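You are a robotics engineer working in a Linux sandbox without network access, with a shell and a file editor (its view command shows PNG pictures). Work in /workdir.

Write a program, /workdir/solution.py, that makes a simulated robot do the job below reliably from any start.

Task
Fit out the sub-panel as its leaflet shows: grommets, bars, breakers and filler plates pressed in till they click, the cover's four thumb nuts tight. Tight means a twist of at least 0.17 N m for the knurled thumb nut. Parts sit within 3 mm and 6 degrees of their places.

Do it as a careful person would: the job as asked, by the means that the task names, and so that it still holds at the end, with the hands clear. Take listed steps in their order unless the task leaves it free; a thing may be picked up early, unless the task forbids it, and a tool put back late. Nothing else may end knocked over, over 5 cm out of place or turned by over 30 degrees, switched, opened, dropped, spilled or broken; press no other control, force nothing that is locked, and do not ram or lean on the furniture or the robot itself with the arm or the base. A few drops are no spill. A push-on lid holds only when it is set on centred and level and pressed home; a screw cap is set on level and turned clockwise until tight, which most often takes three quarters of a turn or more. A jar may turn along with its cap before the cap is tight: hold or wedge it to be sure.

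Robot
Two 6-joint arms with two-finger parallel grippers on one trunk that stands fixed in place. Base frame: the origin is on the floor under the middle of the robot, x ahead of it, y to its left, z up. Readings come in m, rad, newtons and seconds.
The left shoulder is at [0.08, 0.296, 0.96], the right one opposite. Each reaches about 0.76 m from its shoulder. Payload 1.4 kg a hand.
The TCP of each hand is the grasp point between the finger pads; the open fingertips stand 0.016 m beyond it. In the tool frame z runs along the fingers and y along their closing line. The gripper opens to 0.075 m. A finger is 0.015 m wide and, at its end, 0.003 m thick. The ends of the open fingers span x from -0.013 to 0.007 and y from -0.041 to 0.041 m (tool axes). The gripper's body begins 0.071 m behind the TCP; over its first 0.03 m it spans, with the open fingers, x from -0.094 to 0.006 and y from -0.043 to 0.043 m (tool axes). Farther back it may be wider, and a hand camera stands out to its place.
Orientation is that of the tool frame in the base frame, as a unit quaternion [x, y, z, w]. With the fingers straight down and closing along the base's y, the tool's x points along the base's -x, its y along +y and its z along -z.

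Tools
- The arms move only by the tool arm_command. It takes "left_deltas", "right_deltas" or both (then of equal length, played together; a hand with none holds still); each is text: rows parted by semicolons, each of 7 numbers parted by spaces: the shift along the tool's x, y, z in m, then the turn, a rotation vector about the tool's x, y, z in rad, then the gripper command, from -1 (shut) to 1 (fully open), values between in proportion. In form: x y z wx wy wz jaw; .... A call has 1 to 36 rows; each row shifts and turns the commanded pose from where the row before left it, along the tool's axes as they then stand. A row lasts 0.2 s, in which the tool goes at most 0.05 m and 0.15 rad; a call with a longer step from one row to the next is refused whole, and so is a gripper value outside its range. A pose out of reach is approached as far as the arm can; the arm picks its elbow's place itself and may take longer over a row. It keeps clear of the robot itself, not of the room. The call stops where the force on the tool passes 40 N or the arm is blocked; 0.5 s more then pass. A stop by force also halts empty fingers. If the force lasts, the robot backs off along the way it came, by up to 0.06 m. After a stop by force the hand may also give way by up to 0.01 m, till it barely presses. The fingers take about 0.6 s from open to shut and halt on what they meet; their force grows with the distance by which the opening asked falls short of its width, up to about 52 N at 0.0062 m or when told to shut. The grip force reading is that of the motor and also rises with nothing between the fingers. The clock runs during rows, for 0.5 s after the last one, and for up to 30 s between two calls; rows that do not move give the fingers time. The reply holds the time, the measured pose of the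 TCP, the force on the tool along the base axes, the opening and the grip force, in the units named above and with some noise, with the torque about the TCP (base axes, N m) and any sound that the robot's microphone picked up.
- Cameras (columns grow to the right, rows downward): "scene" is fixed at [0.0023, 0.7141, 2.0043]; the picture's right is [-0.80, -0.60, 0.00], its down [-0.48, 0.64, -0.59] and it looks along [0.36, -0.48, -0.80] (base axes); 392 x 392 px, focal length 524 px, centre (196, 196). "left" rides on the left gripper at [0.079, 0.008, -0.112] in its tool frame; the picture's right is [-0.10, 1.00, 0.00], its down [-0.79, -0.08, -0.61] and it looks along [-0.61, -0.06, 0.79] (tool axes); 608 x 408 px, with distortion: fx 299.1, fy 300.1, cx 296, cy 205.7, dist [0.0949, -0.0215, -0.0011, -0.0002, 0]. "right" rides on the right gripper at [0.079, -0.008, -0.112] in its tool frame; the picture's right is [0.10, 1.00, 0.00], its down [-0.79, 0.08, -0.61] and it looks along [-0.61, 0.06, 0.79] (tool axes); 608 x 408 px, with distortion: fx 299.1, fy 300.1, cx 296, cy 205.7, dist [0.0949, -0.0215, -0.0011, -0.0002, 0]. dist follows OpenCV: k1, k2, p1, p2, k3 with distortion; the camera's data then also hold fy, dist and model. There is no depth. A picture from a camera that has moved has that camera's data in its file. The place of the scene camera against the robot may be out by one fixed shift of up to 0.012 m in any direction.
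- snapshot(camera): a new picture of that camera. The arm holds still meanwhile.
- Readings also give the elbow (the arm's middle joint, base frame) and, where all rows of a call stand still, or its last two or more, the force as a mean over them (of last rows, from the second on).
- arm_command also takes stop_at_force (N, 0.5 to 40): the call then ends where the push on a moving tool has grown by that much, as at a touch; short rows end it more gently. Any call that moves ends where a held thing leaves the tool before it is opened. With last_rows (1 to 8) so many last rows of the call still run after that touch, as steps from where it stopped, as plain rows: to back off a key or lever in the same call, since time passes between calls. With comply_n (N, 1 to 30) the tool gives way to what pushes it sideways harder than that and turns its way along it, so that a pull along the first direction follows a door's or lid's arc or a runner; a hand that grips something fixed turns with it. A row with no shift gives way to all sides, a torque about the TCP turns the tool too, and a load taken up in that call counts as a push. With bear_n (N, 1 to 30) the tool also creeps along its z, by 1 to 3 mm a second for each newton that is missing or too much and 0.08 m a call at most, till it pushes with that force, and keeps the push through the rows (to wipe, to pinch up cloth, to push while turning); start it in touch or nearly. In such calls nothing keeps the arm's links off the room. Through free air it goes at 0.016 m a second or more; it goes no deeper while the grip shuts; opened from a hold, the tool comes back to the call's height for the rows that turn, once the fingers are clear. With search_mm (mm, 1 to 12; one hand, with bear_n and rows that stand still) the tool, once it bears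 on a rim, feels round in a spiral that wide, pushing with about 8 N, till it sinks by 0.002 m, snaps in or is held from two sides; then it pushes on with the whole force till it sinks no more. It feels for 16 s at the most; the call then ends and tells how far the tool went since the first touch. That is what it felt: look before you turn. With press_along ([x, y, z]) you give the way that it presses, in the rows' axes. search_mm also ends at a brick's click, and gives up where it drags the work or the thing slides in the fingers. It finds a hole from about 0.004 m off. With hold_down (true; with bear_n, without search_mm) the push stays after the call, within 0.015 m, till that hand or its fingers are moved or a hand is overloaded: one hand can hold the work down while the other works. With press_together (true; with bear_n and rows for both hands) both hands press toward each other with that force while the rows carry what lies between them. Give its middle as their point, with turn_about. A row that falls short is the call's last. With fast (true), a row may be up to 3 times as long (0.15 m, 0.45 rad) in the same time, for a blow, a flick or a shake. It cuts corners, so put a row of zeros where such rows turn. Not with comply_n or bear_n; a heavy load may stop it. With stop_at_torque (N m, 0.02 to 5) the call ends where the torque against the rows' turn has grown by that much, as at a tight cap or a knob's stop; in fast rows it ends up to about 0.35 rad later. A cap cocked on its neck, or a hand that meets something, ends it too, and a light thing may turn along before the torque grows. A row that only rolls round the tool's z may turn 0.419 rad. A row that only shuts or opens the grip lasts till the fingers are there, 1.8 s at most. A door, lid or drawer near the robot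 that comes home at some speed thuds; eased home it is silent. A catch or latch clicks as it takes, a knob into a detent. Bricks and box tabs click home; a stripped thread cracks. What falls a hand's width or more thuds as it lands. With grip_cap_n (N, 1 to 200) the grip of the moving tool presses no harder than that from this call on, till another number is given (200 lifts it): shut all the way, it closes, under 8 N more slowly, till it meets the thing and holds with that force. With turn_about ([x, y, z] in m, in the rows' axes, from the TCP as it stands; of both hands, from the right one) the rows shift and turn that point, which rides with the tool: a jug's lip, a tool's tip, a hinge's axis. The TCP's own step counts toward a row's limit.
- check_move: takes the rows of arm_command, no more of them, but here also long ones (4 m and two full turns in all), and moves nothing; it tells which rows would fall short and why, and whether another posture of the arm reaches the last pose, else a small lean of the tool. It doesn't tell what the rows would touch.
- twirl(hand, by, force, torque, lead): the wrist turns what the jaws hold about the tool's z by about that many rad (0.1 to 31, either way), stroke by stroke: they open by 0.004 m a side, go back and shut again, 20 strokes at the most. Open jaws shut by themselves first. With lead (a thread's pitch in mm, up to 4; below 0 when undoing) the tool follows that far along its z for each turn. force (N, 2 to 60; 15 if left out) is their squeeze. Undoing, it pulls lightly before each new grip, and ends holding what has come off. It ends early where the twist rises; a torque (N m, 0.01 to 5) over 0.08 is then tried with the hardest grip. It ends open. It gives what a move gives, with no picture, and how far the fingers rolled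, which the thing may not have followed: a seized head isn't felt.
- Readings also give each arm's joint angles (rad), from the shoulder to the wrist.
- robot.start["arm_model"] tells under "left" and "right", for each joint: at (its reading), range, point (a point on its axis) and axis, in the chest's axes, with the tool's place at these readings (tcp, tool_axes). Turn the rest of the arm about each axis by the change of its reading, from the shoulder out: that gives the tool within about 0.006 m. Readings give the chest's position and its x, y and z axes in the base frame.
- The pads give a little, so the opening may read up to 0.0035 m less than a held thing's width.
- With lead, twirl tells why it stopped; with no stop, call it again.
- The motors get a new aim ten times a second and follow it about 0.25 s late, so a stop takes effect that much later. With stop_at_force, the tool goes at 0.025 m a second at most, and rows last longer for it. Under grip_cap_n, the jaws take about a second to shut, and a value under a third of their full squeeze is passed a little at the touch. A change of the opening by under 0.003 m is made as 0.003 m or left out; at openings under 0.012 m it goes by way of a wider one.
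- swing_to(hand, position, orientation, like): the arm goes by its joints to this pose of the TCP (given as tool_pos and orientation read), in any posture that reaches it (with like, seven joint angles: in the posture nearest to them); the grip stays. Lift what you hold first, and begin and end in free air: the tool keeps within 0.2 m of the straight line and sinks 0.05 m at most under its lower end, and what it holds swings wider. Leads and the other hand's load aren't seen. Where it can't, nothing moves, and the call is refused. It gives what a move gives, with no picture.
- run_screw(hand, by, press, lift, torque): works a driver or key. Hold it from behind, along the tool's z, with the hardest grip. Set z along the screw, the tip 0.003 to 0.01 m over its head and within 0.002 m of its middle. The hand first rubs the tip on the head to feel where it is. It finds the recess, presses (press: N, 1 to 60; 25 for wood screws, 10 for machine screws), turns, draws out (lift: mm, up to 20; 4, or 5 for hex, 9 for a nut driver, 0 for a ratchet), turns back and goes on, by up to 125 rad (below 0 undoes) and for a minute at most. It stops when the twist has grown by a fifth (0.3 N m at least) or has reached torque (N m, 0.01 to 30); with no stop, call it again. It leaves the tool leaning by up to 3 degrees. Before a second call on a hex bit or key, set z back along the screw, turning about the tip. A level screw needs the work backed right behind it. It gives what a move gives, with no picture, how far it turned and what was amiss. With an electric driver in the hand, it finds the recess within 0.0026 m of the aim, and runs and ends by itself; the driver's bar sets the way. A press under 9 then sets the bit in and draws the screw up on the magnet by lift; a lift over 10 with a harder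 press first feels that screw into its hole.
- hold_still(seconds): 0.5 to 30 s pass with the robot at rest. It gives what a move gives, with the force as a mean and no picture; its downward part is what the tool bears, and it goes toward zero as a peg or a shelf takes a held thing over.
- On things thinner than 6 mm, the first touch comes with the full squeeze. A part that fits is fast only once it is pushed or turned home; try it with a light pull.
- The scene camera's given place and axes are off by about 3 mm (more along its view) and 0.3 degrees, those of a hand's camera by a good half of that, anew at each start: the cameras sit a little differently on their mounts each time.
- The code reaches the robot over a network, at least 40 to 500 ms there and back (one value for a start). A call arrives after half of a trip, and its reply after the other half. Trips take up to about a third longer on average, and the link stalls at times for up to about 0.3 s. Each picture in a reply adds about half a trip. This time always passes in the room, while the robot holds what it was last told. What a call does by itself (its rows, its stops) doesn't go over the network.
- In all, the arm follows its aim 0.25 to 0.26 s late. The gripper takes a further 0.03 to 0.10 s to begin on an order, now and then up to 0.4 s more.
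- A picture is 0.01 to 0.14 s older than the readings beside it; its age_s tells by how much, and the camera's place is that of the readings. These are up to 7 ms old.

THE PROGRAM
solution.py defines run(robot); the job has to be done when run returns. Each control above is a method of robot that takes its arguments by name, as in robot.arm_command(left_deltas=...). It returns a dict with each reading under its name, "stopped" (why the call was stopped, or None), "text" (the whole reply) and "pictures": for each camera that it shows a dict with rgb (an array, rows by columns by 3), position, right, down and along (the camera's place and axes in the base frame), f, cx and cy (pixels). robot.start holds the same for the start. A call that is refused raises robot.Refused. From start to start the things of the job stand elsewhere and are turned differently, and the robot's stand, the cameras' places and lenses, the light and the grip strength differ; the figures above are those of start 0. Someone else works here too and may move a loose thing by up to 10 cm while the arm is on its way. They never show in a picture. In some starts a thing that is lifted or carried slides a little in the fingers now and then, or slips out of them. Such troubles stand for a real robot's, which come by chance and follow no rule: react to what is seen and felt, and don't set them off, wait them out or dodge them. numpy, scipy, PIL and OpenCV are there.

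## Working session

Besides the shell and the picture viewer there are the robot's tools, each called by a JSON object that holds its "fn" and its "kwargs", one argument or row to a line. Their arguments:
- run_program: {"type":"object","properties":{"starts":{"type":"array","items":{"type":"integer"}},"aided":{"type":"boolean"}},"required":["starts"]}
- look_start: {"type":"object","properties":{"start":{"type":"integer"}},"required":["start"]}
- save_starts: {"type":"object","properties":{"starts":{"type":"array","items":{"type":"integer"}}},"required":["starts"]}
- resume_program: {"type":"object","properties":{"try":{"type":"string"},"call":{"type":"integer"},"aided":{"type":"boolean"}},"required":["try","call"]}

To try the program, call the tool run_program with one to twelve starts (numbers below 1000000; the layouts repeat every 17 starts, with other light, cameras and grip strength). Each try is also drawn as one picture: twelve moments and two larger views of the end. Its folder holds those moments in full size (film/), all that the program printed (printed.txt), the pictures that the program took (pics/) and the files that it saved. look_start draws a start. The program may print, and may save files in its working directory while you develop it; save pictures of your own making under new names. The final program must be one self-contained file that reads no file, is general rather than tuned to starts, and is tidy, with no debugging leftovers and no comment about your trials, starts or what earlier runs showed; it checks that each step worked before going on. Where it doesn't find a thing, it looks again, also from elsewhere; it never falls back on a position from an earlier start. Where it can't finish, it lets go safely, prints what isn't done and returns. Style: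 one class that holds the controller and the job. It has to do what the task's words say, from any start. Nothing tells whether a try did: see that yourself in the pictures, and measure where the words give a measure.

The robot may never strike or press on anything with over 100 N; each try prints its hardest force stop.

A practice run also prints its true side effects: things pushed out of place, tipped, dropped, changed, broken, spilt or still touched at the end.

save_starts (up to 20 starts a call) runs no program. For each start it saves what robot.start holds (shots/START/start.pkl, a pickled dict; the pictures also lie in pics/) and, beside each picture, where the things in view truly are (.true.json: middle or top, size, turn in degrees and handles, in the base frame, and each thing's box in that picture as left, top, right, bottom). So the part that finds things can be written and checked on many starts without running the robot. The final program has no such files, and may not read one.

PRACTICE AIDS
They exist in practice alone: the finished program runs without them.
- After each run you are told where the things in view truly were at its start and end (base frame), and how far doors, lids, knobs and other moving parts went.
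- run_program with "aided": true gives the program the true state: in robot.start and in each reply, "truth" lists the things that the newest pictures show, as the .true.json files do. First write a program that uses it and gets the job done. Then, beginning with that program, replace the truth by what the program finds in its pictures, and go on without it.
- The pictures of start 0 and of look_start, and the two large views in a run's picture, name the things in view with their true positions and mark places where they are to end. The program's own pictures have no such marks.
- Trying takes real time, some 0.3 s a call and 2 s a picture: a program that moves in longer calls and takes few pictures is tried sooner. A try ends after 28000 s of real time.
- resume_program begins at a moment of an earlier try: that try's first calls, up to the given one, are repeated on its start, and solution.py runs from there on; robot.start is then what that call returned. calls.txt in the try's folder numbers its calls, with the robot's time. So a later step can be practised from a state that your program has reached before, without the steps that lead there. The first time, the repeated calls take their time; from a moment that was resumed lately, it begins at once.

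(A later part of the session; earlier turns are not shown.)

```bash
cd /workdir; cat src/g_find.py src/h_plan.py
```

```text
    # ------------------------------------------------------------ finding the parts

    def scene(self, without=None):
        return [(TABLE, frame((0, 0, TABLE_Z))), (PANEL, self.panel)] + [
            (part.kind.model, part.pose) for part in self.parts if part is not without]

    def around(self, view, pose, without=None):
        """What may hide or border a thing at this pose, in the camera's frame."""
        back, toward = inv(view.pose), pose[:3, 3] - view.pose[:3, 3]
        things = self.scene(without)
        offsets = np.array([put(T, model.corners.mean(0)) for model, T in things]) - view.pose[:3, 3]
        reach = np.array([norm(model.high - model.low) / 2 + 0.09 for model, _ in things])
        near = norm(np.cross(offsets, toward / norm(toward))) < reach
        return [(model, back @ T) for (model, T), keep in zip(things, near) if keep]

    @staticmethod
    def total_gain(views, dots, poses):
        total = np.zeros(len(poses))
        for view in views:
            P = put(inv(view.pose), poses[:, :3, 3])
            seen = np.flatnonzero((np.abs(pixels(view, P) - view.size / 2) < view.size / 2 + 40).all(1) & (norm(P) < 0.65))
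            for some in np.array_split(seen, len(seen) * len(dots) // 100000 + 1):
                gain, area = gains(view, dots, poses[some])
                total[some] += gain - area
        return total

    def levels(self, spots):
        """The height on which a part would lie at each spot; only after a mishap can one lie on the panel."""
        if not self.mishaps:
            return np.full(spots.shape[:-1], TABLE_Z)
        heights, fixed = np.arange(0.1, 0, -0.001), [(part.kind.model, part.pose) for part in self.parts if part.fitted]
        filled = gaps(fixed + [(PANEL, self.panel)], spots[..., None, :] * (1, 1, 0) + np.outer(TABLE_Z + heights, UP)) < 0.0005
        return TABLE_Z + (filled * heights).max(-1)

    def surface(self, step, margin):
        """Spots all over the table, a little above it."""
        spots = put(self.panel, grid(np.arange(-0.54 - margin, 0.55 + margin, step), np.arange(-0.24 - margin, 0.2 + margin, step), [0]))
        return np.c_[spots[:, :2], self.levels(spots) + 0.012]

    @staticmethod
    def misfit(views, spots):
        """How badly what is known accounts for the pictures at each spot; 0.5 where none shows it."""
        total, count = np.full(len(spots), 5e-4), np.full(len(spots), 1e-3)
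        for view in views:
            P = put(inv(view.pose), spots)
            u, v = (pixels(view, P) / COARSE + 0.5).clip(0, np.array(view.depth.shape[::-1]) - 1).astype(int).T
            weight = (P[:, Z] < view.depth[v, u] + 0.003) * (P[:, Z] > 0) * (norm(P) < 0.65) / norm(P) ** 4
            total, count = total + weight * -view.known[v, u], count + weight
        return total / count

    def refine(self, views, offer):
        """Climb from a rough pose on the table to the best gain near it."""
        kind, (place, level) = offer.kind, np.split(twist(offer.pose @ inv(offer.rest.pose))[[X, Y, 5, Z]], [3])
        steps = grid((0, -0.5, 0.5), (0, -0.5, 0.5), np.array([0, -1, 1]) / kind.radius if offer.rest.turns else [0])
        for span in (1, 1, 0.5, 0.5, 0.25):
            places = place + span * kind.step * steps
            gain = self.total_gain(views, offer.rest.dots, flat_poses(places, level[0]) @ offer.rest.pose)
            place = places[gain.argmax()]
        offer.pose, offer.merit = flat_poses(place, level[0]) @ offer.rest.pose, gain.max()

    def fit_lying(self, view, part, closely=False):
        """Fit a part that lies on something level to one view's edges."""
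        prior = stiffness(0.005, (0.08, 0.08, 0.08 if part.kind.turns else 0.002), frame(part.kind.middle))
        prior += stiffness((1, 1, 0.002 if closely else 0.001), (0.005, 0.005, 9), frame(part.kind.middle) @ inv(part.pose * (1, 1, 1, 0) + np.diag((0, 0, 0, 1))))
        problem = view, part.kind.model, inv(view.pose) @ part.pose, self.around(view, part.pose, part), prior
        return seek(*problem) if closely else fit(*problem, (6, 3, 1.5))

    def recheck(self, view, part):
        """Set a lying part's pose as a close view shows it; gives how well they agree, or None if too little of it shows."""
        found = self.fit_lying(view, part)
        if found and found.score < 0.6:
            found = self.fit_lying(view, part, closely=True)
        if not found or found.count < len(part.kind.model.marks) / 14:
            return None
        middle, shift = put(part.pose, part.kind.middle), view.pose @ found.T @ inv(part.pose)
        log(f'   recheck {part.kind.name} {found.score:.2f} {found.count}/{len(part.kind.model.marks)}', ((put(shift, middle) - middle) * 1000).round(1), (twist(shift)[3:] * 1000).round())  #dbg
        if found.score > 0.35:
            part.pose = frame(put(shift, middle)) @ about(Z, twist(shift)[5]) @ frame(-middle) @ part.pose
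        return found.score

    def identify(self, view, part):
        """Tell by its colours whether a part is another of the same form or lies end for end; True if it was mistaken."""
        options = [(kind, part.pose @ about(Z, turn)) for kind in KINDS.values() for turn in (0, np.pi)[:1 + (kind.turns == 1)]
                   if np.allclose(kind.model.corners, part.kind.model.corners)]
        if len(options) == 1:
            return False
        view.suits, merits = rate_paints(view), []
        for kind, pose in options:
            explain(view, self.scene(part)[2:] + [(kind.model, pose)])
            merits.append(view.known[view.depth > 0].sum())
        known = next(i for i, (kind, _) in enumerate(options) if kind is part.kind)
        merits = np.array(merits) - merits[known]
        log('   identify', part.kind.name, merits.round())  #dbg
        if merits.max() > 40:
            part.kind, part.pose = options[merits.argmax()]
        return merits.max() > 40

    def loose(self):
        return [part for part in self.parts if not part.fitted and not any(part is hand.held for hand in self.hands)]

    def forget(self, part):
        log('FORGET', part.kind.name, put(part.pose, part.kind.middle).round(3))  #dbg
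        self.parts = [other for other in self.parts if other is not part]

    def review(self, view, target):
        """Check a part and its neighbours against a new view, unless two searches have borne them out; True if they lie as was thought."""
        same = True
        for part in self.loose():
            if gaps([(part.kind.model, part.pose)], put(target.pose, target.kind.few[:, :3]), 0.07).min() < 0.06:
                score, middle = self.recheck(view, part), put(part.pose, part.kind.middle)
                doubtful = score is not None and score < 0.3 or part is target and not score
                if doubtful and sum(norm(middle - spot) < 0.005 for spot in self.doubts) < 2:
                    self.doubts.append(middle)
                    self.forget(part)
                    same = False
        return same

    def sharpen(self, views, part):
        """Set a lying part's pose from the edges in the nearest views; gives how well they agree with it."""
        kind, middle, seen = part.kind, put(part.pose, part.kind.middle), []
        for view in sorted(views, key=lambda view: norm(view.pose[:3, 3] - middle)):
            if len(seen) < 4 and np.abs(pixels(view, put(inv(view.pose), middle)) / view.size - 0.5).max() < 0.5 + kind.radius:
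                marks = outline(view, kind.model, inv(view.pose) @ part.pose, self.around(view, part.pose, part))
                seen += [(view, marks)] * (len(marks.idx) > len(kind.model.marks) / 14)
        if not seen:
            return 0
        for span, count, blur in ((0.004 + min(kind.radius, 0.05) / 5, 9, 2), (0.002, 3, 1.2)):
            steps = np.linspace(-span, span, count)
            moves = frame(middle) @ flat_poses(grid(steps, steps, steps[::2] / kind.radius * 0.8 if part.rest.turns else [0]), 0) @ frame(-middle)
            gain = sum(edge_gains(view, marks, inv(view.pose) @ moves @ part.pose, blur) for view, marks in seen)
            part.pose = moves[gain.argmax()] @ part.pose
        part.edge = gain.max() / len(seen)  #dbg
        middle, found = put(part.pose, kind.middle), [(0, 0, 0, 0, 1e-9)]
        for view, _ in seen:
            f = self.fit_lying(view, part)
            if f:
                shift = view.pose @ f.T @ inv(part.pose)
                found.append([*(put(shift, middle) - middle)[:2], twist(shift)[5], f.score, f.count / f.T[Z, 3] ** 2])
        found = np.array(found)
        part.scores = found[1:, 3]  #dbg
        x, y, yaw = np.average(found[:, :3], 0, found[:, 4] * found[:, 3] ** 4 + 1e-9)
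        part.pose = frame(middle + (x, y, 0)) @ about(Z, yaw) @ frame(-middle) @ part.pose
        return np.average(found[:, 3], 0, found[:, 4] * found[:, 3] + 1e-9)

    def find_parts(self, views):
        """Add the parts that are not yet known. The best offer is checked ever more closely till it is taken or dropped."""
        for view in views:
            view.suits = rate_paints(self.locate(view))
            explain(view, self.scene())
        spots = self.surface(0.007, 0.04)
        for family in FAMILIES:
            seeds = spots[self.misfit(views, spots) > 1, :2]
            offers = [offer for kind in family if self.missing(kind) and len(seeds) for offer in self.offers(views, kind, seeds)]
            patience = 120 * sum(self.missing(kind) for kind in family)
            while offers and patience:
                patience -= 1
                best = offers.pop(np.argmax([offer.merit for offer in offers]))
                if best.stage == 0:
                    self.refine(views, best)
                elif best.stage == 1:
                    best.score = self.sharpen(views, best)
                    best.merit = self.total_gain(views, best.rest.dots, best.pose[None])[0] * min(1, best.rest.odds * best.score / 0.62) ** 2
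                else:
                    log('found', best.kind.name, put(best.pose, best.kind.middle).round(3), f'{best.score:.2f} {best.merit:.0f}')  #dbg
                    self.parts.append(best)
                    for view in views:
                        explain(view, [(best.kind.model, best.pose)], afresh=False)
                    offers = [offer for offer in offers if self.missing(offer.kind) and not overlap(offer, best)]
                    continue
                best.stage += 1
                twin = any(o.kind is best.kind and o.stage >= best.stage and norm(twist(inv(o.pose) @ best.pose) * (1, 1, 1, 0.03, 0.03, 0.03)) < 0.003 for o in offers)
                if best.merit > 0 and best.score > 0.35 and not twin and not any(overlap(best, part) for part in self.parts):
                    offers.append(best)

    def missing(self, kind):
        return max(0, kind.count - sum(part.kind is kind for part in self.parts))

    def offers(self, views, kind, seeds):
        """Rough poses of a kind of part that suit the pictures better than those next to them."""
        seeds, found = np.unique(np.round(seeds / kind.step), axis=0) * kind.step, []
        footprint = grid((-1, 1), (-1, 1), [0]) * (kind.model.high - kind.model.low).min() / 4
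        levels = self.levels(np.c_[seeds, 0 * seeds[:, X]][:, None] + footprint).max(1)
        for rest in kind.landings if self.mishaps else kind.rests:
            yaws = np.arange(0, 2 * np.pi / rest.turns, min(0.35, 2 * kind.step / kind.radius)) if rest.turns else np.zeros(1)
            places = np.c_[np.repeat(seeds, len(yaws), 0), np.tile(yaws, len(seeds))]
            poses = flat_poses(places, np.repeat(levels, len(yaws))) @ rest.pose
            gain = np.zeros(len(poses))
            likely = self.total_gain(views, rest.key, poses) > 0 if len(rest.key) else gain == 0
            gain[likely] = self.total_gain(views, rest.few, poses[likely])
            while gain.max() > 0:
                i = gain.argmax()
                found.append(NS(kind=kind, rest=rest, pose=poses[i], merit=gain[i], stage=0, score=1, fitted=False))
                same_way = np.cos((places[:, 2] - places[i, 2]) * rest.turns) > 0.7
                gain[(norm(places[:, :2] - places[i, :2]) < 2.5 * kind.step) & same_way] = 0
        return found

    # ------------------------------------------------------------ planning how to hold a part

    def obstacles(self, without=None):
        return self.scene(without) + self.bounds + [(TRUNK, np.eye(4))]

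    def ease(self, hand, poses, grips, things, spare=0.01, doubt=0.0015, rise=0.04):
        """From 0 to 1 for each pose of a part and each grip: how well the hand gets there from above."""
        down = -poses[:, Z, :3] @ grips.tool[:, :3, Z].T
        score, (i, k) = np.zeros(down.shape), np.nonzero(down > 0.35)
        tools = poses[i] @ grips.tool[k]
        reach = np.min([slack(hand.arm, self.joints(hand, lifted(tools, height))) for height in (0, rise)], 0)
        i, k, tools, reach = (a[reach > 0] for a in (i, k, tools, reach))
        room = self.arm_room(hand, self.joints(hand, lifted(tools, 0.003)), things, np.minimum((grips.width + grips.extra)[k] + spare, FULL_OPENING))
        least = -0.0005 if hand.held and len(grips.tool) == 1 else doubt
        roomy = np.interp(room - least, (0, 0.001 + 2 * doubt, 0.008), (0, 0.85, 1))
        score[i, k] = np.sqrt((reach / 0.35).clip(0, 1)) * (0.6 + 0.4 * down[i, k]) * roomy
        return score

    def varied(self, scores):
        """The more has gone wrong, the more a choice is left to chance."""
        return scores * self.random.uniform(0.7 ** self.mishaps, 1, np.shape(scores))

    def inside(self, spots):
        """How far spots lie within the table's edges."""
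        return -(spots[..., :2] @ self.area[:, :2].T + self.area[:, 2]).max(-1)

    def stages(self, part, rest, shapes=()):
        """Free places on the table where a part can be laid thus to be taken anew, each with its yaws."""
        things, kind = self.scene(part)[1:] + [(TRUNK, frame((0.02, 0, -0.06)))], part.kind
        spots = grid(np.arange(0.2, 0.75, 0.02), np.arange(-0.55, 0.55, 0.02), [TABLE_Z + 0.005])
        free = gaps(things, spots, 0.16) - 0.012 - (kind.model.high - kind.model.low)[:2].min() / 2
        free = np.min([free, 3 * self.inside(spots) - 0.3 * kind.radius, gaps(shapes, spots, 0.1) - 0.025], 0)
        free, places = free.clip(0, 0.04) / (0.2 + norm(spots[:, :2] - (0.35, 0))), []
        while len(places) < 12 and free.any():
            spot = spots[free.argmax()]
            free[norm(spots - spot) < (0.04 if kind.name == 'cover' else 0.07)] = 0
            poses = flat_poses(grid([spot[X]], [spot[Y]], np.radians(np.arange(0, 360, 15))), TABLE_Z) @ rest.pose
            skins = put(poses, kind.skin)
            poses = poses[(self.inside(skins).min(1) > -0.01 - 4 * kind.radius ** 2) & (gaps(things, skins).min(1) > 0.012)
                          & (gaps(self.bounds, skins, 0.05).min(1) > 0.04) & (gaps(shapes, skins).min(1) > 0.015)]
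            places += [poses] * (len(poses) > 0)
        return places

    def lay_out(self, views):
        """Note how far the table is seen to go, and poses for handing over: best beside the panel, so that nothing can fall into it."""
        spots = self.surface(0.02, 0)
        seen = [spots[self.misfit(views, spots) < 0.3], *(put(T, model.corners) for model, T in self.scene()[1:])]
        self.area = ConvexHull(np.vstack(seen)[:, :2]).equations
        back = max(put(inv(self.panel) @ T, model.corners)[:, Y].max() for model, T in self.scene()[1:])
        self.bounds = [(BACKDROP, self.panel @ frame((0, max(0, back - 0.19), 0)))]
        spots = grid(np.arange(0.28, 0.5, 0.02), np.arange(-0.2, 0.3, 0.02), [TABLE_Z])
        safety = np.minimum(gaps([(PANEL, self.panel)], spots, 0.07), self.inside(spots) + 0.02).clip(0, 0.07) / 0.07
        chosen = np.unique([np.argmax(safety - weight * norm(spots[:, :2] - (0.38, 0))) for weight in (2, 20)])
        self.meetings = NS(poses=frame(spots[chosen, None] + 0.2 * UP, ATTITUDES).reshape(-1, 4, 4),
                           worth=np.repeat(0.4 + 0.6 * safety[chosen], len(ATTITUDES)))

    def offering(self, hand, part, grips):
        """From 0 to 1 for each grip: how well a hand can hold a part thus at each of the poses for handing over."""
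        score = np.zeros((len(grips.tool), len(self.meetings.poses)), np.float32)
        for row, tool in zip(score, grips.tool):
            tools = self.meetings.poses @ (frame(-part.kind.middle) @ tool)
            able = (put(tools, WRIST.corners).min(1)[:, [X, Z]] > (0.15, TABLE_Z + 0.1)).all(1) & (tools[:, Y, Z] * hand.side < 0.1)
            postures = inverse(hand.arm, tools[able]) - hand.errors[6:12]
            ease = np.sqrt((slack(hand.arm, postures) / 0.35 - 0.15).clip(0, 1))
            ease[ease > 0] *= (self.limb_room(hand, postures[ease > 0], [(TRUNK, np.eye(4))]) / 0.015).clip(0, 1)
            row[able] = ease
        return score

    @staticmethod
    def apart(first, second, wanted):
        """From 0 to 1 for each pair of grips: how much room two hands on one part leave each other."""
        room = np.zeros((len(first.tool), len(second.tool)))
        for i, (tool, width) in enumerate(zip(first.tool, first.width)):
            k = np.flatnonzero(wanted[i] & (second.tool[:, :3, Z] @ tool[:3, Z] < 0.3))
            things = hand_shapes(width, tool)[:2] + hand_shapes(width + 0.012, tool)
            room[i, k] = hand_room(things, second.tool[k], np.minimum(second.width[k] + 0.012, FULL_OPENING))
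        spread = norm(put(first.tool, BULK_POINTS[0])[:, None] - put(second.tool, BULK_POINTS[0]))
        return ((room - 0.002) / 0.006).clip(0, 1) * ((spread - 0.1) / 0.07).clip(0.1, 1)

    def prospects(self, hand, part, grips, task, depth, memo):
        """For each grip: how well the part gets from there to its seat with so many changes of grip, and the next step."""
        if task is None:
            return np.ones(len(grips.tool)), [None] * len(grips.tool)
        things, full = self.obstacles(part), grips_of(part.kind.name)
        seats = self.panel @ task.seat @ spins(part.kind)
        score = np.zeros((len(seats), len(grips.tool)))
        score[:, grips.seats] = self.ease(hand, seats, subset(grips, grips.seats), things, 0.006, 0.0008, 0.04 + 0.04 * part.kind.name.endswith('breaker'))
        for failure in self.failures:
            score *= 1 - 0.75 * np.exp(-(norm(twist(inv(failure) @ seats[:, None] @ grips.tool)[..., 3:]) / 0.3) ** 2)
        value, steps = score.max(0), [NS(how='seat', pose=seats[i]) for i in score.argmax(0)]
        if not depth:
            return value, steps
        onward = {}
        for each in self.hands:
            if (each.name, depth) not in memo:
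                memo[each.name, depth] = self.prospects(each, part, full, task, depth - 1, memo)[0] * full.worth
            useful = np.argsort(-memo[each.name, depth])[:min(80, np.count_nonzero(memo[each.name, depth]))]
            onward[each.name] = subset(full, useful), memo[each.name, depth][useful]

        def offer(scores, step):
            for k in np.flatnonzero(scores > value):
                value[k], steps[k] = scores[k], step(k)

        takes, worth = onward[self.other(hand).name]
        if part.kind.name != 'cover' and len(worth):
            takes.tool = about(Z, 0 if part.kind.turns else QUARTER) @ takes.tool
            mine, its = self.offering(hand, part, grips) * self.varied(self.meetings.worth), self.offering(self.other(hand), part, takes)
            pairs = np.array([(its[:, row > 0] * row[row > 0]).max(1, initial=0) for row in mine]) * worth
            pairs *= (0.6 if part.kind.radius > 0.035 else 0.2) * self.apart(grips, takes, pairs > np.maximum(value[:, None] / 0.6, 0.01))
            offer(pairs.max(1), lambda k: NS(how='hand over', grip=subset(takes, pairs[k].argmax()), pose=self.meetings.poses[
                (mine[k] * its[pairs[k].argmax()]).argmax()] @ frame(-part.kind.middle)))
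        rests = part.kind.rests[:(value.max() < 0.4) * (1 if depth < 2 else 9)]
        for i, rest in enumerate(rests):
            memo[i] = memo[i] if i in memo else self.stages(part, rest)
        for poses in (poses for i in range(len(rests)) for poses in memo[i]):
            after = np.max([(self.ease(each, poses, onward[each.name][0], things) * onward[each.name][1]).max(1, initial=0)
                            for each in self.hands], 0)
            if after.any():
                best = np.argsort(-after)[:np.count_nonzero(after)]
                poses, after = (poses[best], after[best, None]) if part.kind.turns else (poses, after.max())
                score = 0.5 * self.ease(hand, poses, grips, things) * self.varied(after)
                offer(score.max(0), lambda k: NS(how='stand', pose=poses[score[:, k].argmax()]))
        return value, steps

    def best_pick(self, part, task, depth, every):
        """The hand and grip to take a part with, and how well the whole way to its seat promises to go."""
        grips, poses, best, memo = grips_of(part.kind.name, every), part.pose @ spins(part.kind), NS(value=0), {}
        for hand in self.hands:
            score = self.ease(hand, poses, grips, self.obstacles(part)) * grips.worth
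            able = np.argsort(-score.max(0))[:np.count_nonzero(score.any(0))]
            able = able[np.unique(grips.way[able], return_index=True)[1]]
            if len(able):
                value, steps = self.prospects(hand, part, subset(grips, able), task, depth, memo)
                value *= self.varied(score.max(0)[able])
                k = value.argmax()
                if value[k] > best.value:
                    best = NS(value=value[k], hand=hand, part=part, grip=subset(grips, able[k]), step=steps[k],
                              ease=score.max(0)[able[k]] / grips.worth[able[k]],
                              pose=poses[score[:, able[k]].argmax()])
        return best
```

```bash
cd /workdir; cat src/i_act.py
```

```text
    # ------------------------------------------------------------ looking

    def survey(self, attempt=0):
        """Look over the table with both hands, calibrate the arms on the panel and find the parts."""
        views = []
        for hand in self.hands if not attempt else ():
            self.fit_mount(self.view_of(hand, self.robot.start['pictures'][hand.name]))
        for hand in self.hands:
            if hand.astray:
                self.regain(hand)
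            hand.jaw = -1
            self.move(hand, [self.home(hand)])
        for hand in self.hands:
            for heading, reach, height, lean in SURVEY:
                heading = np.radians(heading - 10 * attempt) * hand.side
                at = 0.06 + reach * np.cos(heading), 0.3 * hand.side + reach * np.sin(heading), height
                self.move(hand, [self.joints(hand, aimed(at, heading, np.radians(lean)))])
                views.append(self.snapshot(hand))
            self.move(hand, [self.home(hand)])
        for view in views:
            found = self.spot_panel(view)
            if found:
                self.panel = view.pose @ found.T
                self.sight_panel(view, found)
        if self.panel is None:
            raise Setback('the panel does not show')
        for doubt in (0.04, 0.015):
            self.calibrate()
            self.sightings = []
            for view in views:
                self.check_panel(self.locate(view), doubt)
        self.calibrate()
        for view in views: keep(self, view, 'survey')  #dbg
        self.bounds = [(BACKDROP, self.panel), (CLUTTER, self.panel)]
        self.search(6, views=views)
        self.bounds.pop()
        for _ in range(2):
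            if any(map(self.missing, KINDS.values())):
                self.search(4, views=views)
        self.lay_out(views)

    def check_panel(self, view, doubt=0.0):
        """Sight the panel where a view shows it, allowing for so much doubt about the way the camera points."""
        back = inv(view.pose)
        problem = view, PANEL, back @ self.panel, [(model, back @ T) for model, T in self.scene()[2:]]
        found = fit(*problem)
        if doubt and found and found.score < 0.5:
            found = seek(*problem, stiffness(0.006, doubt, inv(self.panel) @ view.pose @ frame((0, 0, -0.05))))
        if found and found.score > 0.45 and found.count > 250:
            self.sight_panel(view, found)
        return found

    def look(self, hand, tag=''):
        """A new picture; where it shows the panel, it adds to the calibration."""
        self.carry()
        view, count = self.snapshot(hand), len(self.sightings)
        found = self.check_panel(view)
        if len(self.sightings) > count:
            off = twist(inv(self.panel) @ view.pose @ found.T)  #dbg
            self.calibrate()
            self.locate(view)
            self.carry()
            log(f'   panel {found.score:.2f} {found.count}', (off * 1000).round(1), (twist(inv(self.panel) @ view.pose @ found.T) * 1000).round(1))  #dbg
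        keep(self, view, tag)  #dbg
        return view

    def vantages(self, hand, spot, distances):
        """Clear postures that have a spot in the free half of the picture, and the camera's pose at each."""
        toward = np.arctan2(*(spot - hand.arm.links[0])[[Y, X]])
        heading, lean, roll, ahead = grid(toward + np.radians([-60, -30, 0, 30, 60]), np.radians([-20, 0, 18, 36, 54, 72]),
                                          np.radians([-100, -50, 0, 50, 100]), distances).T
        tools = aimed(spot, heading, lean, roll) @ frame(np.outer(ahead, (0.25, 0, -1)) - (0.045, 0, 0))
        postures = self.joints(hand, tools)
        high = put(tools, np.vstack([WRIST.corners, PAD]))[..., Z].min(1) > TABLE_Z + 0.1
        postures = postures[high & (slack(hand.arm, postures) > 0.15)]
        postures = postures[self.room_along(hand, postures) > 0.012] if len(postures) else postures
        return postures, self.tool(hand, postures) @ self.camera_mount(hand)

    def in_sight(self, camera, spots, without=None):
        """Which of these spots a camera at this pose would see."""
        back = inv(camera)
        P = put(back, spots)
        rays = P / np.maximum(P[:, 2:], 1e-3)
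        framed = (np.abs(rays[:, :2]) < (0.85, 0.58)).all(1) & ((rays[:, Y] < -0.17) | (np.abs(rays[:, X]) > 0.25 + 0.6 * rays[:, Y]))
        framed[framed] = cast([(model, back @ T) for model, T in self.scene(without)[1:]], rays[framed]).depth > P[framed, Z] - 0.003
        return framed

    def search(self, count, near=None, views=None):
        """Look for the parts that are not known, about a spot or all over, wherever the given views show the least."""
        log('SEARCH', count, near, [k.name for k in KINDS.values() if self.missing(k)])  #dbg
        spots = self.surface(0.02, 0)
        reach = np.min([norm((spots - hand.arm.links[0])[:, :2]) for hand in self.hands], 0)
        spots = spots[(gaps(self.scene()[1:], spots) > 0.008) & (reach < 0.76) & (spots[:, X] > 0.14)]
        need = np.ones(len(spots)) if near is None else np.exp(-(norm((spots - near)[:, :2]) / 0.12) ** 2)
        views = [] if views is None else views

        def shown(camera, spots):
            return self.in_sight(camera, spots) * (0.28 / norm(spots - camera[:3, 3])).clip(0, 0.9) ** 2

        for view in views:
            need *= 1 - shown(view.pose, spots)
        for _ in range(count):
            spot = spots[self.random.choice(len(spots), p=need ** 4 / (need ** 4).sum())]
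            some = spots[self.random.choice(len(spots), 150, p=need ** 2 / (need ** 2).sum())]
            options = [(hand, *option) for hand in self.hands if not hand.held
                       for option in zip(*self.vantages(hand, spot, (0.14, 0.22, 0.3)))]
            options = [options[i] for i in self.random.permutation(len(options))[:60]]
            if options:
                hand, posture, _ = max(options, key=lambda option: shown(option[2], some).sum())
                with suppress(NoRoom):
                    self.rest(self.other(hand))
                    hand.jaw = -1
                    self.travel(hand, posture)
                    views.append(self.look(hand, 'search'))
                    need *= 1 - shown(views[-1].pose, spots)
            need *= 1 - 0.5 * (norm(spots - spot) < 0.04)
        self.find_parts(views)

    def carry(self):
        for hand in self.hands:
            if hand.held:
                hand.held.pose = self.tool(hand) @ inv(hand.grip.tool)

    def held_pose(self, view, hand, tool, shift, turn):
        """Fit the held part to a view, from a grip and with so much sliding and turning between the pads."""
        part, mount = hand.held, self.camera_mount(hand)
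        others = hand_shapes(hand.width, inv(mount), PALM) + self.around(view, part.pose, part)
        prior = stiffness((shift, 0.0004, shift), (0.01, turn, 0.01), tool @ frame(PAD))
        return seek(view, part.kind.model, inv(tool @ mount), others, prior)

    def fit_held(self, view, hand):
        """See how a part sits in the fingers. Depth is hard to judge, so it takes strong signs to believe that it has slid."""
        mount, best = self.camera_mount(hand), None
        for spreads in ((0.0005, 0.04) if hand.grip.seen else (0.0015, 0.012), (0.005, 0.02), (0.007, 0.25)):
            found = self.held_pose(view, hand, hand.grip.tool, *spreads)
            if found:  #dbg
                log(f'   held {found.score:.2f} {found.count}', (twist(inv(hand.grip.tool @ frame(PAD)) @ inv(mount @ found.T) @ frame(PAD)) * 1000).round(1))  #dbg
            if found and found.score > (best.score + 0.1 if best else 0.3):
                best = found
            if best and best.score > 0.5:
                break
        if best:
            hand.grip.tool, hand.grip.seen = inv(mount @ best.T), hand.grip.seen or best.score > 0.4
            self.carry()
        return bool(best)

    def check_ends(self, view, hand):
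        """A breaker's ends look much alike from afar: make sure that the held one is the right way round."""
        tools = about(Z, np.array([0, np.pi])) @ hand.grip.tool
        fits = [self.held_pose(view, hand, tool, 0.002, 0.02) for tool in tools]
        log('   ends', [round((found.good - 0.35).sum()) for found in fits if found])  #dbg
        if all(fits) and (fits[1].good - 0.35).sum() > (fits[0].good - 0.35).sum() + 5:
            hand.grip.tool, hand.grip.seen = tools[1], False
            self.carry()
            raise Setback('the breaker is held end for end')

    # ------------------------------------------------------------ taking, handing over and standing a part

    def take(self, hand, part, grip):
        """Bring the fingers round a part and shut them; if they miss it, they open and withdraw."""
        pad = grip.tool @ frame(PAD)
        if self.reach(hand, part.pose @ grip.tool):
            off = twist(inv(part.pose @ pad) @ self.tool(hand) @ frame(PAD)) * (1, 0, 1, 0, 1, 0)
            self.set_jaw(hand, 0, grip_cap_n=200)
            log(f'   closed {hand.width * 1000:.1f} of {grip.width * 1000:.1f}', self.reading[hand.name + '_grip_force'])  #dbg
            if -0.0045 < hand.width - grip.width < 0.002 + 1.5 * grip.extra:
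                hand.held, hand.grip = part, NS(**{**vars(grip), 'tool': pad @ untwist(off) @ frame(-PAD), 'seen': False, 'lay': part.pose})
                return True
            self.set_jaw(hand, max(hand.width, grip.width + grip.extra) + 0.012)
        self.withdraw(hand)
        return False

    def check_hold(self, hand):
        if hand.held and hand.width < hand.grip.width - 0.006:
            self.forget(hand.held)
            hand.held, self.lost = None, self.tool(hand)[:3, 3]
            raise Setback('the part has left the fingers')

    def let_go(self, hand, spare):
        self.carry()
        hand.held = None
        self.set_jaw(hand, hand.grip.width + hand.grip.extra + spare)

    def inspect(self, hand, part, postures):
        """Look closely at a part, from one of these postures or else from a vantage; gives the view if all lies as was thought."""
        spot, dots = put(part.pose, part.kind.middle), put(part.pose, part.kind.few[:, :3])
        self.rest(self.other(hand))
        merits = np.minimum(slack(hand.arm, postures) / 10, self.room_along(hand, postures)).clip(-1, 0.012)
        if merits.max(initial=0) < 0.003:
            postures, cameras = self.vantages(hand, spot, (0.06, 0.1, 0.15, 0.22))
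            merits = [self.in_sight(camera, dots, part).mean() / norm(camera[:3, 3] - spot) for camera in cameras]
        if not len(merits):
            raise NoRoom('there is no clear view of the part')
        self.travel(hand, postures[np.argmax(merits)])
        view = self.look(hand, 'inspect')
        return view if self.review(view, part) else self.search(2, spot, [view])

    def pick(self, plan):
        """Check a part by eye and take it, unless it turns out to lie otherwise than was planned for."""
        hand, part, grip = plan.hand, plan.part, plan.grip
        part.pose, hand.jaw = plan.pose, min(1, 2 * (grip.width + grip.extra + 0.01) / FULL_OPENING - 1)
        tools = part.pose @ grip.tool @ frame(np.outer((0.06, 0.04, 0.02, 0), -UP))
        view = self.inspect(hand, part, self.joints(hand, lifted(tools, (TABLE_Z + 0.105 - tools[:, Z, 3]).clip(0.02 * np.arange(4), 0.1))))
        if not view or self.identify(view, part) or self.ease(hand, part.pose[None], subset(grip, None), self.obstacles(part)) < 0.5 * plan.ease:
            return
        if not self.take(hand, part, grip):
            self.forget(part)
            self.lost = put(part.pose, part.kind.middle)
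            raise Setback('the fingers missed the part')
        self.withdraw(hand)
        if not grip.extra:
            self.fit_held(self.look(hand, 'held'), hand)

    def hand_over(self, hand, step):
        taker, part, grip = self.other(hand), hand.held, step.grip
        self.rest(taker)
        self.travel(hand, self.joints(hand, step.pose @ hand.grip.tool))
        self.carry()
        self.set_jaw(taker, grip.width + 0.012)
        self.travel(taker, self.joints(taker, self.way_out(taker, part.pose @ grip.tool)[1]))
        view = self.look(taker, 'offer')
        others = hand_shapes(hand.width, inv(view.pose) @ self.tool(hand), PALM)
        found = seek(view, part.kind.model, inv(view.pose) @ part.pose, others, stiffness(0.003, 0.025, frame(part.kind.middle)))
        if found: log(f'   offered {found.score:.2f} {found.count}', (twist(inv(part.pose) @ view.pose @ found.T) * 1000).round(1))  #dbg
        if found and found.score > 0.3:
            part.pose = view.pose @ found.T
        if not self.take(taker, part, grip):
            raise Setback('the other hand missed the part')
        self.let_go(hand, 0.012)
        self.withdraw(hand)
        self.rest(hand)
        self.fit_held(self.look(taker, 'taken'), taker)

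    def stand(self, hand, step):
        T = step.pose @ hand.grip.tool
        self.rest(self.other(hand))
        self.travel(hand, self.raised(hand, T, 0.05))
        self.slide(hand, lifted(T, 0.005))
        self.settle(hand, lifted(T, 0.005), 0.002)
        self.slide(hand, lifted(T, -0.003), 0.004, free=False)
        part = hand.held
        self.let_go(hand, 0.01)
        part.pose = frame((put(part.pose, part.kind.middle) - put(step.pose, part.kind.middle)) * (1, 1, 0)) @ step.pose
        self.withdraw(hand)
        self.recheck(self.look(hand, 'stood'), part)

    def put_down(self, hand, shapes=()):
        """Lay the held part on a free place that is clear of these shapes: in a way it can rest, else as it is held."""
        part, kind = hand.held, hand.held.kind
        held = [frame(turn=twist(aimed((0, 0, 0), 0, lean) @ inv(hand.grip.tool))[3:]) @ frame(-kind.middle) for lean in (0, 0.5)]
        lay = frame(turn=twist(hand.grip.lay)[3:]) @ frame(-kind.middle)
        for rests in ([lay] if hand.grip.extra else [rest.pose for rest in kind.rests], held):
            rests = [NS(pose=lifted(T, -put(T, kind.skin)[:, Z].min())) for T in rests]
            poses = np.concatenate([np.zeros((0, 4, 4))] + [poses for rest in rests for poses in self.stages(part, rest, shapes)])
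            score = self.ease(hand, poses, subset(hand.grip, None), self.obstacles(part))
            if score.any():
                return self.stand(hand, NS(pose=poses[score.argmax()]))
        raise Setback('there is no place to lay the part')

    def holder(self):
        return next((hand for hand in self.hands if hand.held), None)

    def choose(self, task, parts):
        """The best way to pick up one of some parts for a task, with as few changes of grip as will do."""
        plan = NS(value=0, ease=0)
        for every, depth, enough in ((False, 0, 0.3), (False, 1, 0.1), (False, 2, 0.02), (True, 1, 0.02), (True, 2, 0)):
            plan = max([plan] + [self.best_pick(part, task, depth, every) for part in parts], key=lambda plan: plan.value)
            if plan.value > enough:
                break
        if plan.value: log(f'pick {task.kind.name} {plan.hand.name} depth {depth} value {plan.value:.2f} then {plan.step.how} ease {plan.ease:.2f}', put(plan.pose, task.kind.middle).round(3))  #dbg
        return plan

    def bring(self, task):
        """Get a part for a task into a hand, held so that it can be seated; gives the hand and the seat."""
        for tries in range(16):
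            hand = self.holder()
            if hand is None:
                parts = [part for part in self.loose() if part.kind is task.kind]
                plan = self.choose(task, parts)
                if plan.ease > 0.15 or not self.free(parts, task):
                    if not plan.value:
                        raise NoWay(f'no {task.kind.name} within reach')
                    self.pick(plan)
                continue
            if hand.held.kind is not task.kind or hand.grip.extra:
                self.put_down(hand)
                continue
            memo = {}
            for depth in range(3):
                (value,), (step,) = self.prospects(hand, hand.held, subset(hand.grip, None), task, depth, memo)
                if value > 0.1 * 0.4 ** depth * 0.6 ** tries:
                    break
            log(f'{step.how} {hand.name} depth {depth} value {value:.2f}')  #dbg
            if not value:
                self.put_down(hand)
            elif step.how == 'seat':
                return hand, inv(self.panel) @ step.pose
            else:
                self.hand_over(hand, step) if step.how == 'hand over' else self.stand(hand, step)
        raise Setback('the part was not brought to its seat')
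```

```bash
cd /workdir; cat src/i_free.py src/k_run.py
```

```text
    # ------------------------------------------------------------ freeing a part that no hand can take as it lies

    def square_pick(self, part):
        return self.best_pick(part, None, 0, False)

    def rough_pick(self, part, count=9000):
        """A grip that meets its faces askew, which is good enough to lay a part elsewhere."""
        grips, own, best = grips_of(part.kind.name, True), [(part.kind.model, np.eye(4))], NS(value=0)
        grips, skew = subset(grips, self.random.integers(len(grips.tool), size=count)), self.random.uniform(-1, 1, (count, 3))
        skew *= (0.4, 0, 0.45)
        grips.tool = self.random.choice(spins(part.kind), count) @ grips.tool @ frame(PAD, skew) @ frame(-PAD)
        grips.extra, grips.worth = 0.018 * norm(skew), grips.worth * (1 - norm(skew) / 0.6).clip(0)
        for hand in self.hands:
            ease = self.ease(hand, part.pose[None], grips, self.obstacles(part))[0]
            for k in np.argsort(-ease * grips.worth)[:300]:
                grip = subset(grips, k)
                pads = PAD_POINTS + np.multiply.outer((-0.5, 0.5), [(0, grip.width - 0.004, 0)]) - 0.0015 * UP
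                opened = HAND_POINTS + min(grip.width + grip.extra + 0.01, FULL_OPENING) * HAND_SPREAD
                if (ease[k] * grip.worth > max(best.value, 0.05) and (gaps(own, put(grip.tool, pads)) < 0).sum(1).min() > 5
                        and gaps(own, put(grip.tool, opened)).min() > 0.002):
                    best = NS(value=ease[k] * grip.worth, hand=hand, part=part, grip=grip, ease=ease[k], pose=part.pose)
        return best

    def outlets(self, part):
        """Headings and lengths of the clear straight ways that bring a part to where it can be taken."""
        things, fixed, skin = self.obstacles(part), self.alone(self.obstacles, part), put(part.pose, part.kind.skin)
        grips = subset(grips_of(part.kind.name), np.flatnonzero(grips_of(part.kind.name).worth > 0.7)[::2])
        least, lengths = min(gaps(things[1:], skin).min(), 0.006) - 0.002, np.arange(0.01, 0.28, 0.01)
        for heading in twist(self.panel)[5] + np.radians(np.arange(0, 360, 22.5)):
            shifts = np.outer(lengths, about(Z, heading)[:3, X])
            clear = (gaps(things[1:], skin + shifts[:, None]).min(1) > least) & (self.inside(skin.mean(0) + shifts) > -0.04)
            for i in range(1, np.cumprod(clear).sum(), 2):
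                poses = frame(shifts[i]) @ part.pose @ spins(part.kind)[::1 if part.kind.turns else 3]
                if any(self.ease(hand, poses, grips, fixed).max() > 0.45 for hand in self.hands):
                    yield heading, lengths[i] + 0.01 * clear[min(i + 1, len(clear) - 1)]
                    break

    def pushers(self, sticks):
        """What can push: each hand's fingertips, or else the end of a stick that it can pick up."""
        for hand in self.hands:
            for width in () if sticks else (0, 0.011):
                yield NS(hand=hand, width=width, points=FINGER_TIPS + width * TIPS_SPREAD, mount=np.eye(4), ease=1, pick=None)
            for stick in sticks:
                grips, poses = grips_of(stick.kind.name, True), stick.pose @ spins(stick.kind)
                grips = subset(grips, put(grips.tool, PAD)[:, X] > 0.033)
                ease = self.ease(hand, poses, grips, self.obstacles(stick))
                able = np.argsort(-ease.max(0) * grips.worth)[:np.count_nonzero(ease.max(0) > 0.3)]
                for k in able[np.unique(grips.way[able], return_index=True)[1]]:
                    pick = NS(hand=hand, part=stick, grip=subset(grips, k), ease=ease[:, k].max(), pose=poses[ease[:, k].argmax()])
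                    yield NS(hand=hand, width=grips.width[k], points=put(STICK, stick.kind.skin), mount=STICK @ grips.tool[k],
                             ease=pick.ease * grips.worth[k], pick=pick)

    def best_push(self, part, sticks=()):
        """The stroke that promises best to push a part to where it can be taken."""
        best, outlets, skin, fronts = NS(value=0), list(self.outlets(part)), put(part.pose, part.kind.skin), {}
        for pusher in self.pushers(sticks) if outlets else ():
            hand, key = pusher.hand, pusher.points.tobytes()
            things = [thing for thing in self.obstacles(part) if not (pusher.pick and thing[1] is pusher.pick.part.pose)]
            fronts[key] = fronts.get(key) or pushing_poses(pusher.points, np.ptp(skin[:, Z]))
            for heading, length in outlets:
                way, middle = about(Z, heading)[:3, X], put(part.pose, part.kind.middle)
                behind = middle + way * (((skin - middle) @ way).min() - 0.006)
                poses = frame((*behind[:2], skin[:, Z].min())) @ about(Z, heading) @ fronts[key][0]
                score = self.varied(fronts[key][1]) * pusher.ease * 0.1 / (0.1 + length)
                for run in np.linspace(0, length + 0.006, 2 + int(length / 0.02)):
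                    poses, score = poses[score > best.value], score[score > best.value]
                    moved = frame(way * run) @ poses
                    postures = self.joints(hand, moved @ pusher.mount)
                    cap = np.sqrt(np.minimum(slack(hand.arm, postures) / 0.25, 1).clip(0)) * (moved[:, Z, :3] @ pusher.mount[:3, Z] < -0.2)
                    if not cap.any():
                        break
                    room = np.minimum(self.arm_room(hand, postures[cap > 0], things, pusher.width),
                                      gaps(things, put(moved[cap > 0], pusher.points)).min(1))
                    cap[cap > 0] *= np.interp(room, (0.0005, 0.003, 0.006), (0, 0.7, 1))
                    score = np.minimum(score, cap * pusher.ease * 0.1 / (0.1 + length))
                    share = (run / (length + 0.006)) ** 0.7 * (run > min(length, 0.03))
                    if score.max() * share > best.value:
                        best = NS(**vars(pusher), value=score.max() * share, part=part, start=poses[score.argmax()], shift=way * run)
        return best

    def swept(self, plan):
        """The shapes for which a plan needs room."""
        if not hasattr(plan, 'shift'):
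            return hand_shapes(plan.grip.width + plan.grip.extra + 0.01, plan.pose @ plan.grip.tool)
        shapes = self.swept(plan.pick) if plan.pick else []
        for move in frame(np.linspace(0, plan.shift, 2 + int(norm(plan.shift) / 0.015))):
            shapes += hand_shapes(plan.width, move @ plan.start @ plan.mount) + [(plan.part.kind.model, move @ plan.part.pose)]
        return shapes

    def push(self, plan):
        """Look closely at a part, push it along and look for it again."""
        hand, part, spot = plan.hand, plan.part, put(plan.part.pose, plan.part.kind.middle)
        log(f'PUSH {part.kind.name} {hand.name} value {plan.value:.2f}', spot.round(3), plan.shift.round(3), 'stick' if plan.pick else plan.width)  #dbg
        hand.jaw = -1
        if not self.inspect(hand, part, np.zeros((0, 6))):
            return
        start, mount = frame((put(part.pose, part.kind.middle) - spot) * (1, 1, 0)) @ plan.start, plan.mount
        if plan.pick:
            self.pick(plan.pick)
            if not hand.held:
                return
            mount = STICK @ hand.grip.tool
        else:
            self.set_jaw(hand, plan.width)
        if self.reach(hand, start @ mount):
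            for shift in np.linspace(0, plan.shift, 2 + int(norm(plan.shift) / 0.012))[1:8 if part.kind.turns else 12]:
                self.slide(hand, frame(shift) @ start @ mount, 0.005)
                log('   pushed', (self.miss(hand, frame(shift) @ start @ mount) * 1000).round(1))  #dbg
                if norm(self.miss(hand, frame(shift) @ start @ mount)) > 0.012:
                    break
            part.pose = frame(shift * (1 - 0.006 / norm(shift))) @ part.pose
        self.withdraw(hand)
        if hand.held:
            self.put_down(hand, [(part.kind.model, part.pose)])
        self.forget(part)
        self.search(3, put(part.pose, part.kind.middle))

    def set_aside(self, plan, shapes=()):
        """Pick up a part as planned and lay it somewhere clear of these shapes."""
        log('ASIDE', plan.part.kind.name, plan.hand.name, f'value {plan.value:.2f} extra {plan.grip.extra * 1000:.0f}', put(plan.pose, plan.part.kind.middle).round(3))  #dbg
        self.pick(plan)
        if self.holder():
            self.put_down(self.holder(), shapes)

    def alone(self, planner, part, *more):
        """A plan made as if no other parts lay about."""
        known, self.parts = self.parts, [part, *more, *(other for other in self.parts if other.fitted)]
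        plan, self.parts = planner(part), known
        return plan

    def make_room(self, plan):
        """Move one of the parts that are in the way of a plan; False if none can be moved."""
        shapes, used = self.swept(plan), (plan.part, getattr(plan, 'pick', None) and plan.pick.part)
        others = [part for part in self.loose() if not any(part is own for own in used)]
        rooms = [gaps(shapes, put(part.pose, part.kind.skin)).min() for part in others]
        for i in np.argsort(rooms)[:np.count_nonzero(np.less(rooms, 0.008))]:
            for planner in (self.square_pick, self.rough_pick):
                aside = planner(others[i])
                if aside.value > 0.05:
                    self.set_aside(aside, shapes)
                    return True
        return False

    def free(self, parts, task=None):
        """Take one step toward getting at one of these parts, by the simplest means; False if none is of use."""
        sticks = [part for part in self.loose() if part.kind.name.endswith('bar') and not any(part is own for own in parts)]
        for part in parts if task else ():
            plan = self.alone(lambda part: self.choose(task, [part]), part)
            if plan.ease > 0.3 and self.make_room(plan):
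                return True
        means = [(self.rough_pick, self.set_aside, []), (self.best_push, self.push, [])]
        for planner, act, more in means + [(lambda part: self.best_push(part, sticks), self.push, sticks)] * bool(sticks):
            plan = max(map(planner, parts), key=lambda plan: plan.value, default=NS(value=0))
            if plan.value:
                act(plan)
                return True
            if any(plan.value and self.make_room(plan) for plan in (self.alone(planner, part, *more) for part in parts)):
                return True
        return False

    def gather(self):
        """Fetch the parts that lie out of reach while there is still a loose bar to do it with."""
        for _ in range(24):
            if self.holder() or not self.free([part for part in self.loose() if self.alone(self.square_pick, part).value < 0.2]):
                break

    # ------------------------------------------------------------ the job

    def recover(self):
        """After a setback: get the hands free and under control, and look for what was lost."""
        for hand in self.hands:
            if hand.astray:
                self.regain(hand, 0.01)
            with suppress(Setback):
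                self.check_hold(hand)
        if all(hand.held for hand in self.hands):
            self.let_go(self.hands[0], 0.012)
            self.withdraw(self.hands[0])
        if self.lost is not None:
            spot, self.lost = self.lost, None
            self.search(3, spot)

    def step(self, task):
        """One try at a step of the leaflet; True if it is done."""
        nut = next((part for part in self.parts if part.fitted and norm((part.pose - self.panel @ task.seat)[:3, 3]) < 0.005), None)
        if task.kind.name == 'thumb nut' and nut:
            return self.wind(nut)
        if task.kind.name == 'neutral bar':
            self.gather()
        hand, seat = self.bring(task)
        checkpoint(self, 'brought')  #dbg
        if {'thumb nut': self.start_nut, 'cover': self.lay_cover}.get(task.kind.name, self.push_home)(hand, seat):
            return task.kind.name != 'thumb nut' or self.step(task)
        self.failures.append(self.panel @ seat @ hand.grip.tool)
        return False

    def do(self, task):
        """Try a step of the leaflet in ever more different ways; True if it is done."""
        trouble, self.failures = None, []
        for self.mishaps in range(7):
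            try:
                if self.mishaps:
                    self.recover()
                if isinstance(trouble, NoWay):
                    if self.mishaps > 1:
                        family = next(family for family in FAMILIES if task.kind in family)
                        self.parts = [part for part in self.parts if part.fitted or self.mishaps < 4 and part.kind not in family]
                    self.search(8 if self.mishaps == 1 else 12)
                if self.holder() and self.mishaps in (2, 5):
                    self.put_down(self.holder())
                trouble = None
                if self.step(task):
                    return True
                log('FAILED', task.place)  #dbg
            except (Setback, self.robot.Refused) as setback:
                log('SETBACK', task.place, setback)  #dbg
                trouble = setback
        return False

    def prepare(self):
        """Survey the table, from other places if that fails; False if the panel is not found."""
        for attempt in range(3):
            with suppress(Setback, self.robot.Refused):
                self.survey(attempt)
                return True
        return False

    def clear_away(self):
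        """Lay down what is still held and take the hands out of the way."""
        for hand in self.hands * 3:
            with suppress(Setback, self.robot.Refused):
                self.lost = None
                self.recover()
                if hand.held:
                    self.put_down(hand)
                self.rest(hand)

    def work(self):
        """Follow the leaflet as far as it goes; gives the steps that are not done."""
        undone = list(LEAFLET)
        if self.prepare():
            while undone and self.do(undone[0]):
                undone.pop(0)
            self.clear_away()
        return undone


def run(robot):
    undone = Job(robot).work()
    print('Not done: ' + ', '.join(f'{task.kind.name} ({task.place})' for task in undone) if undone else 'The panel is fitted out.')
```

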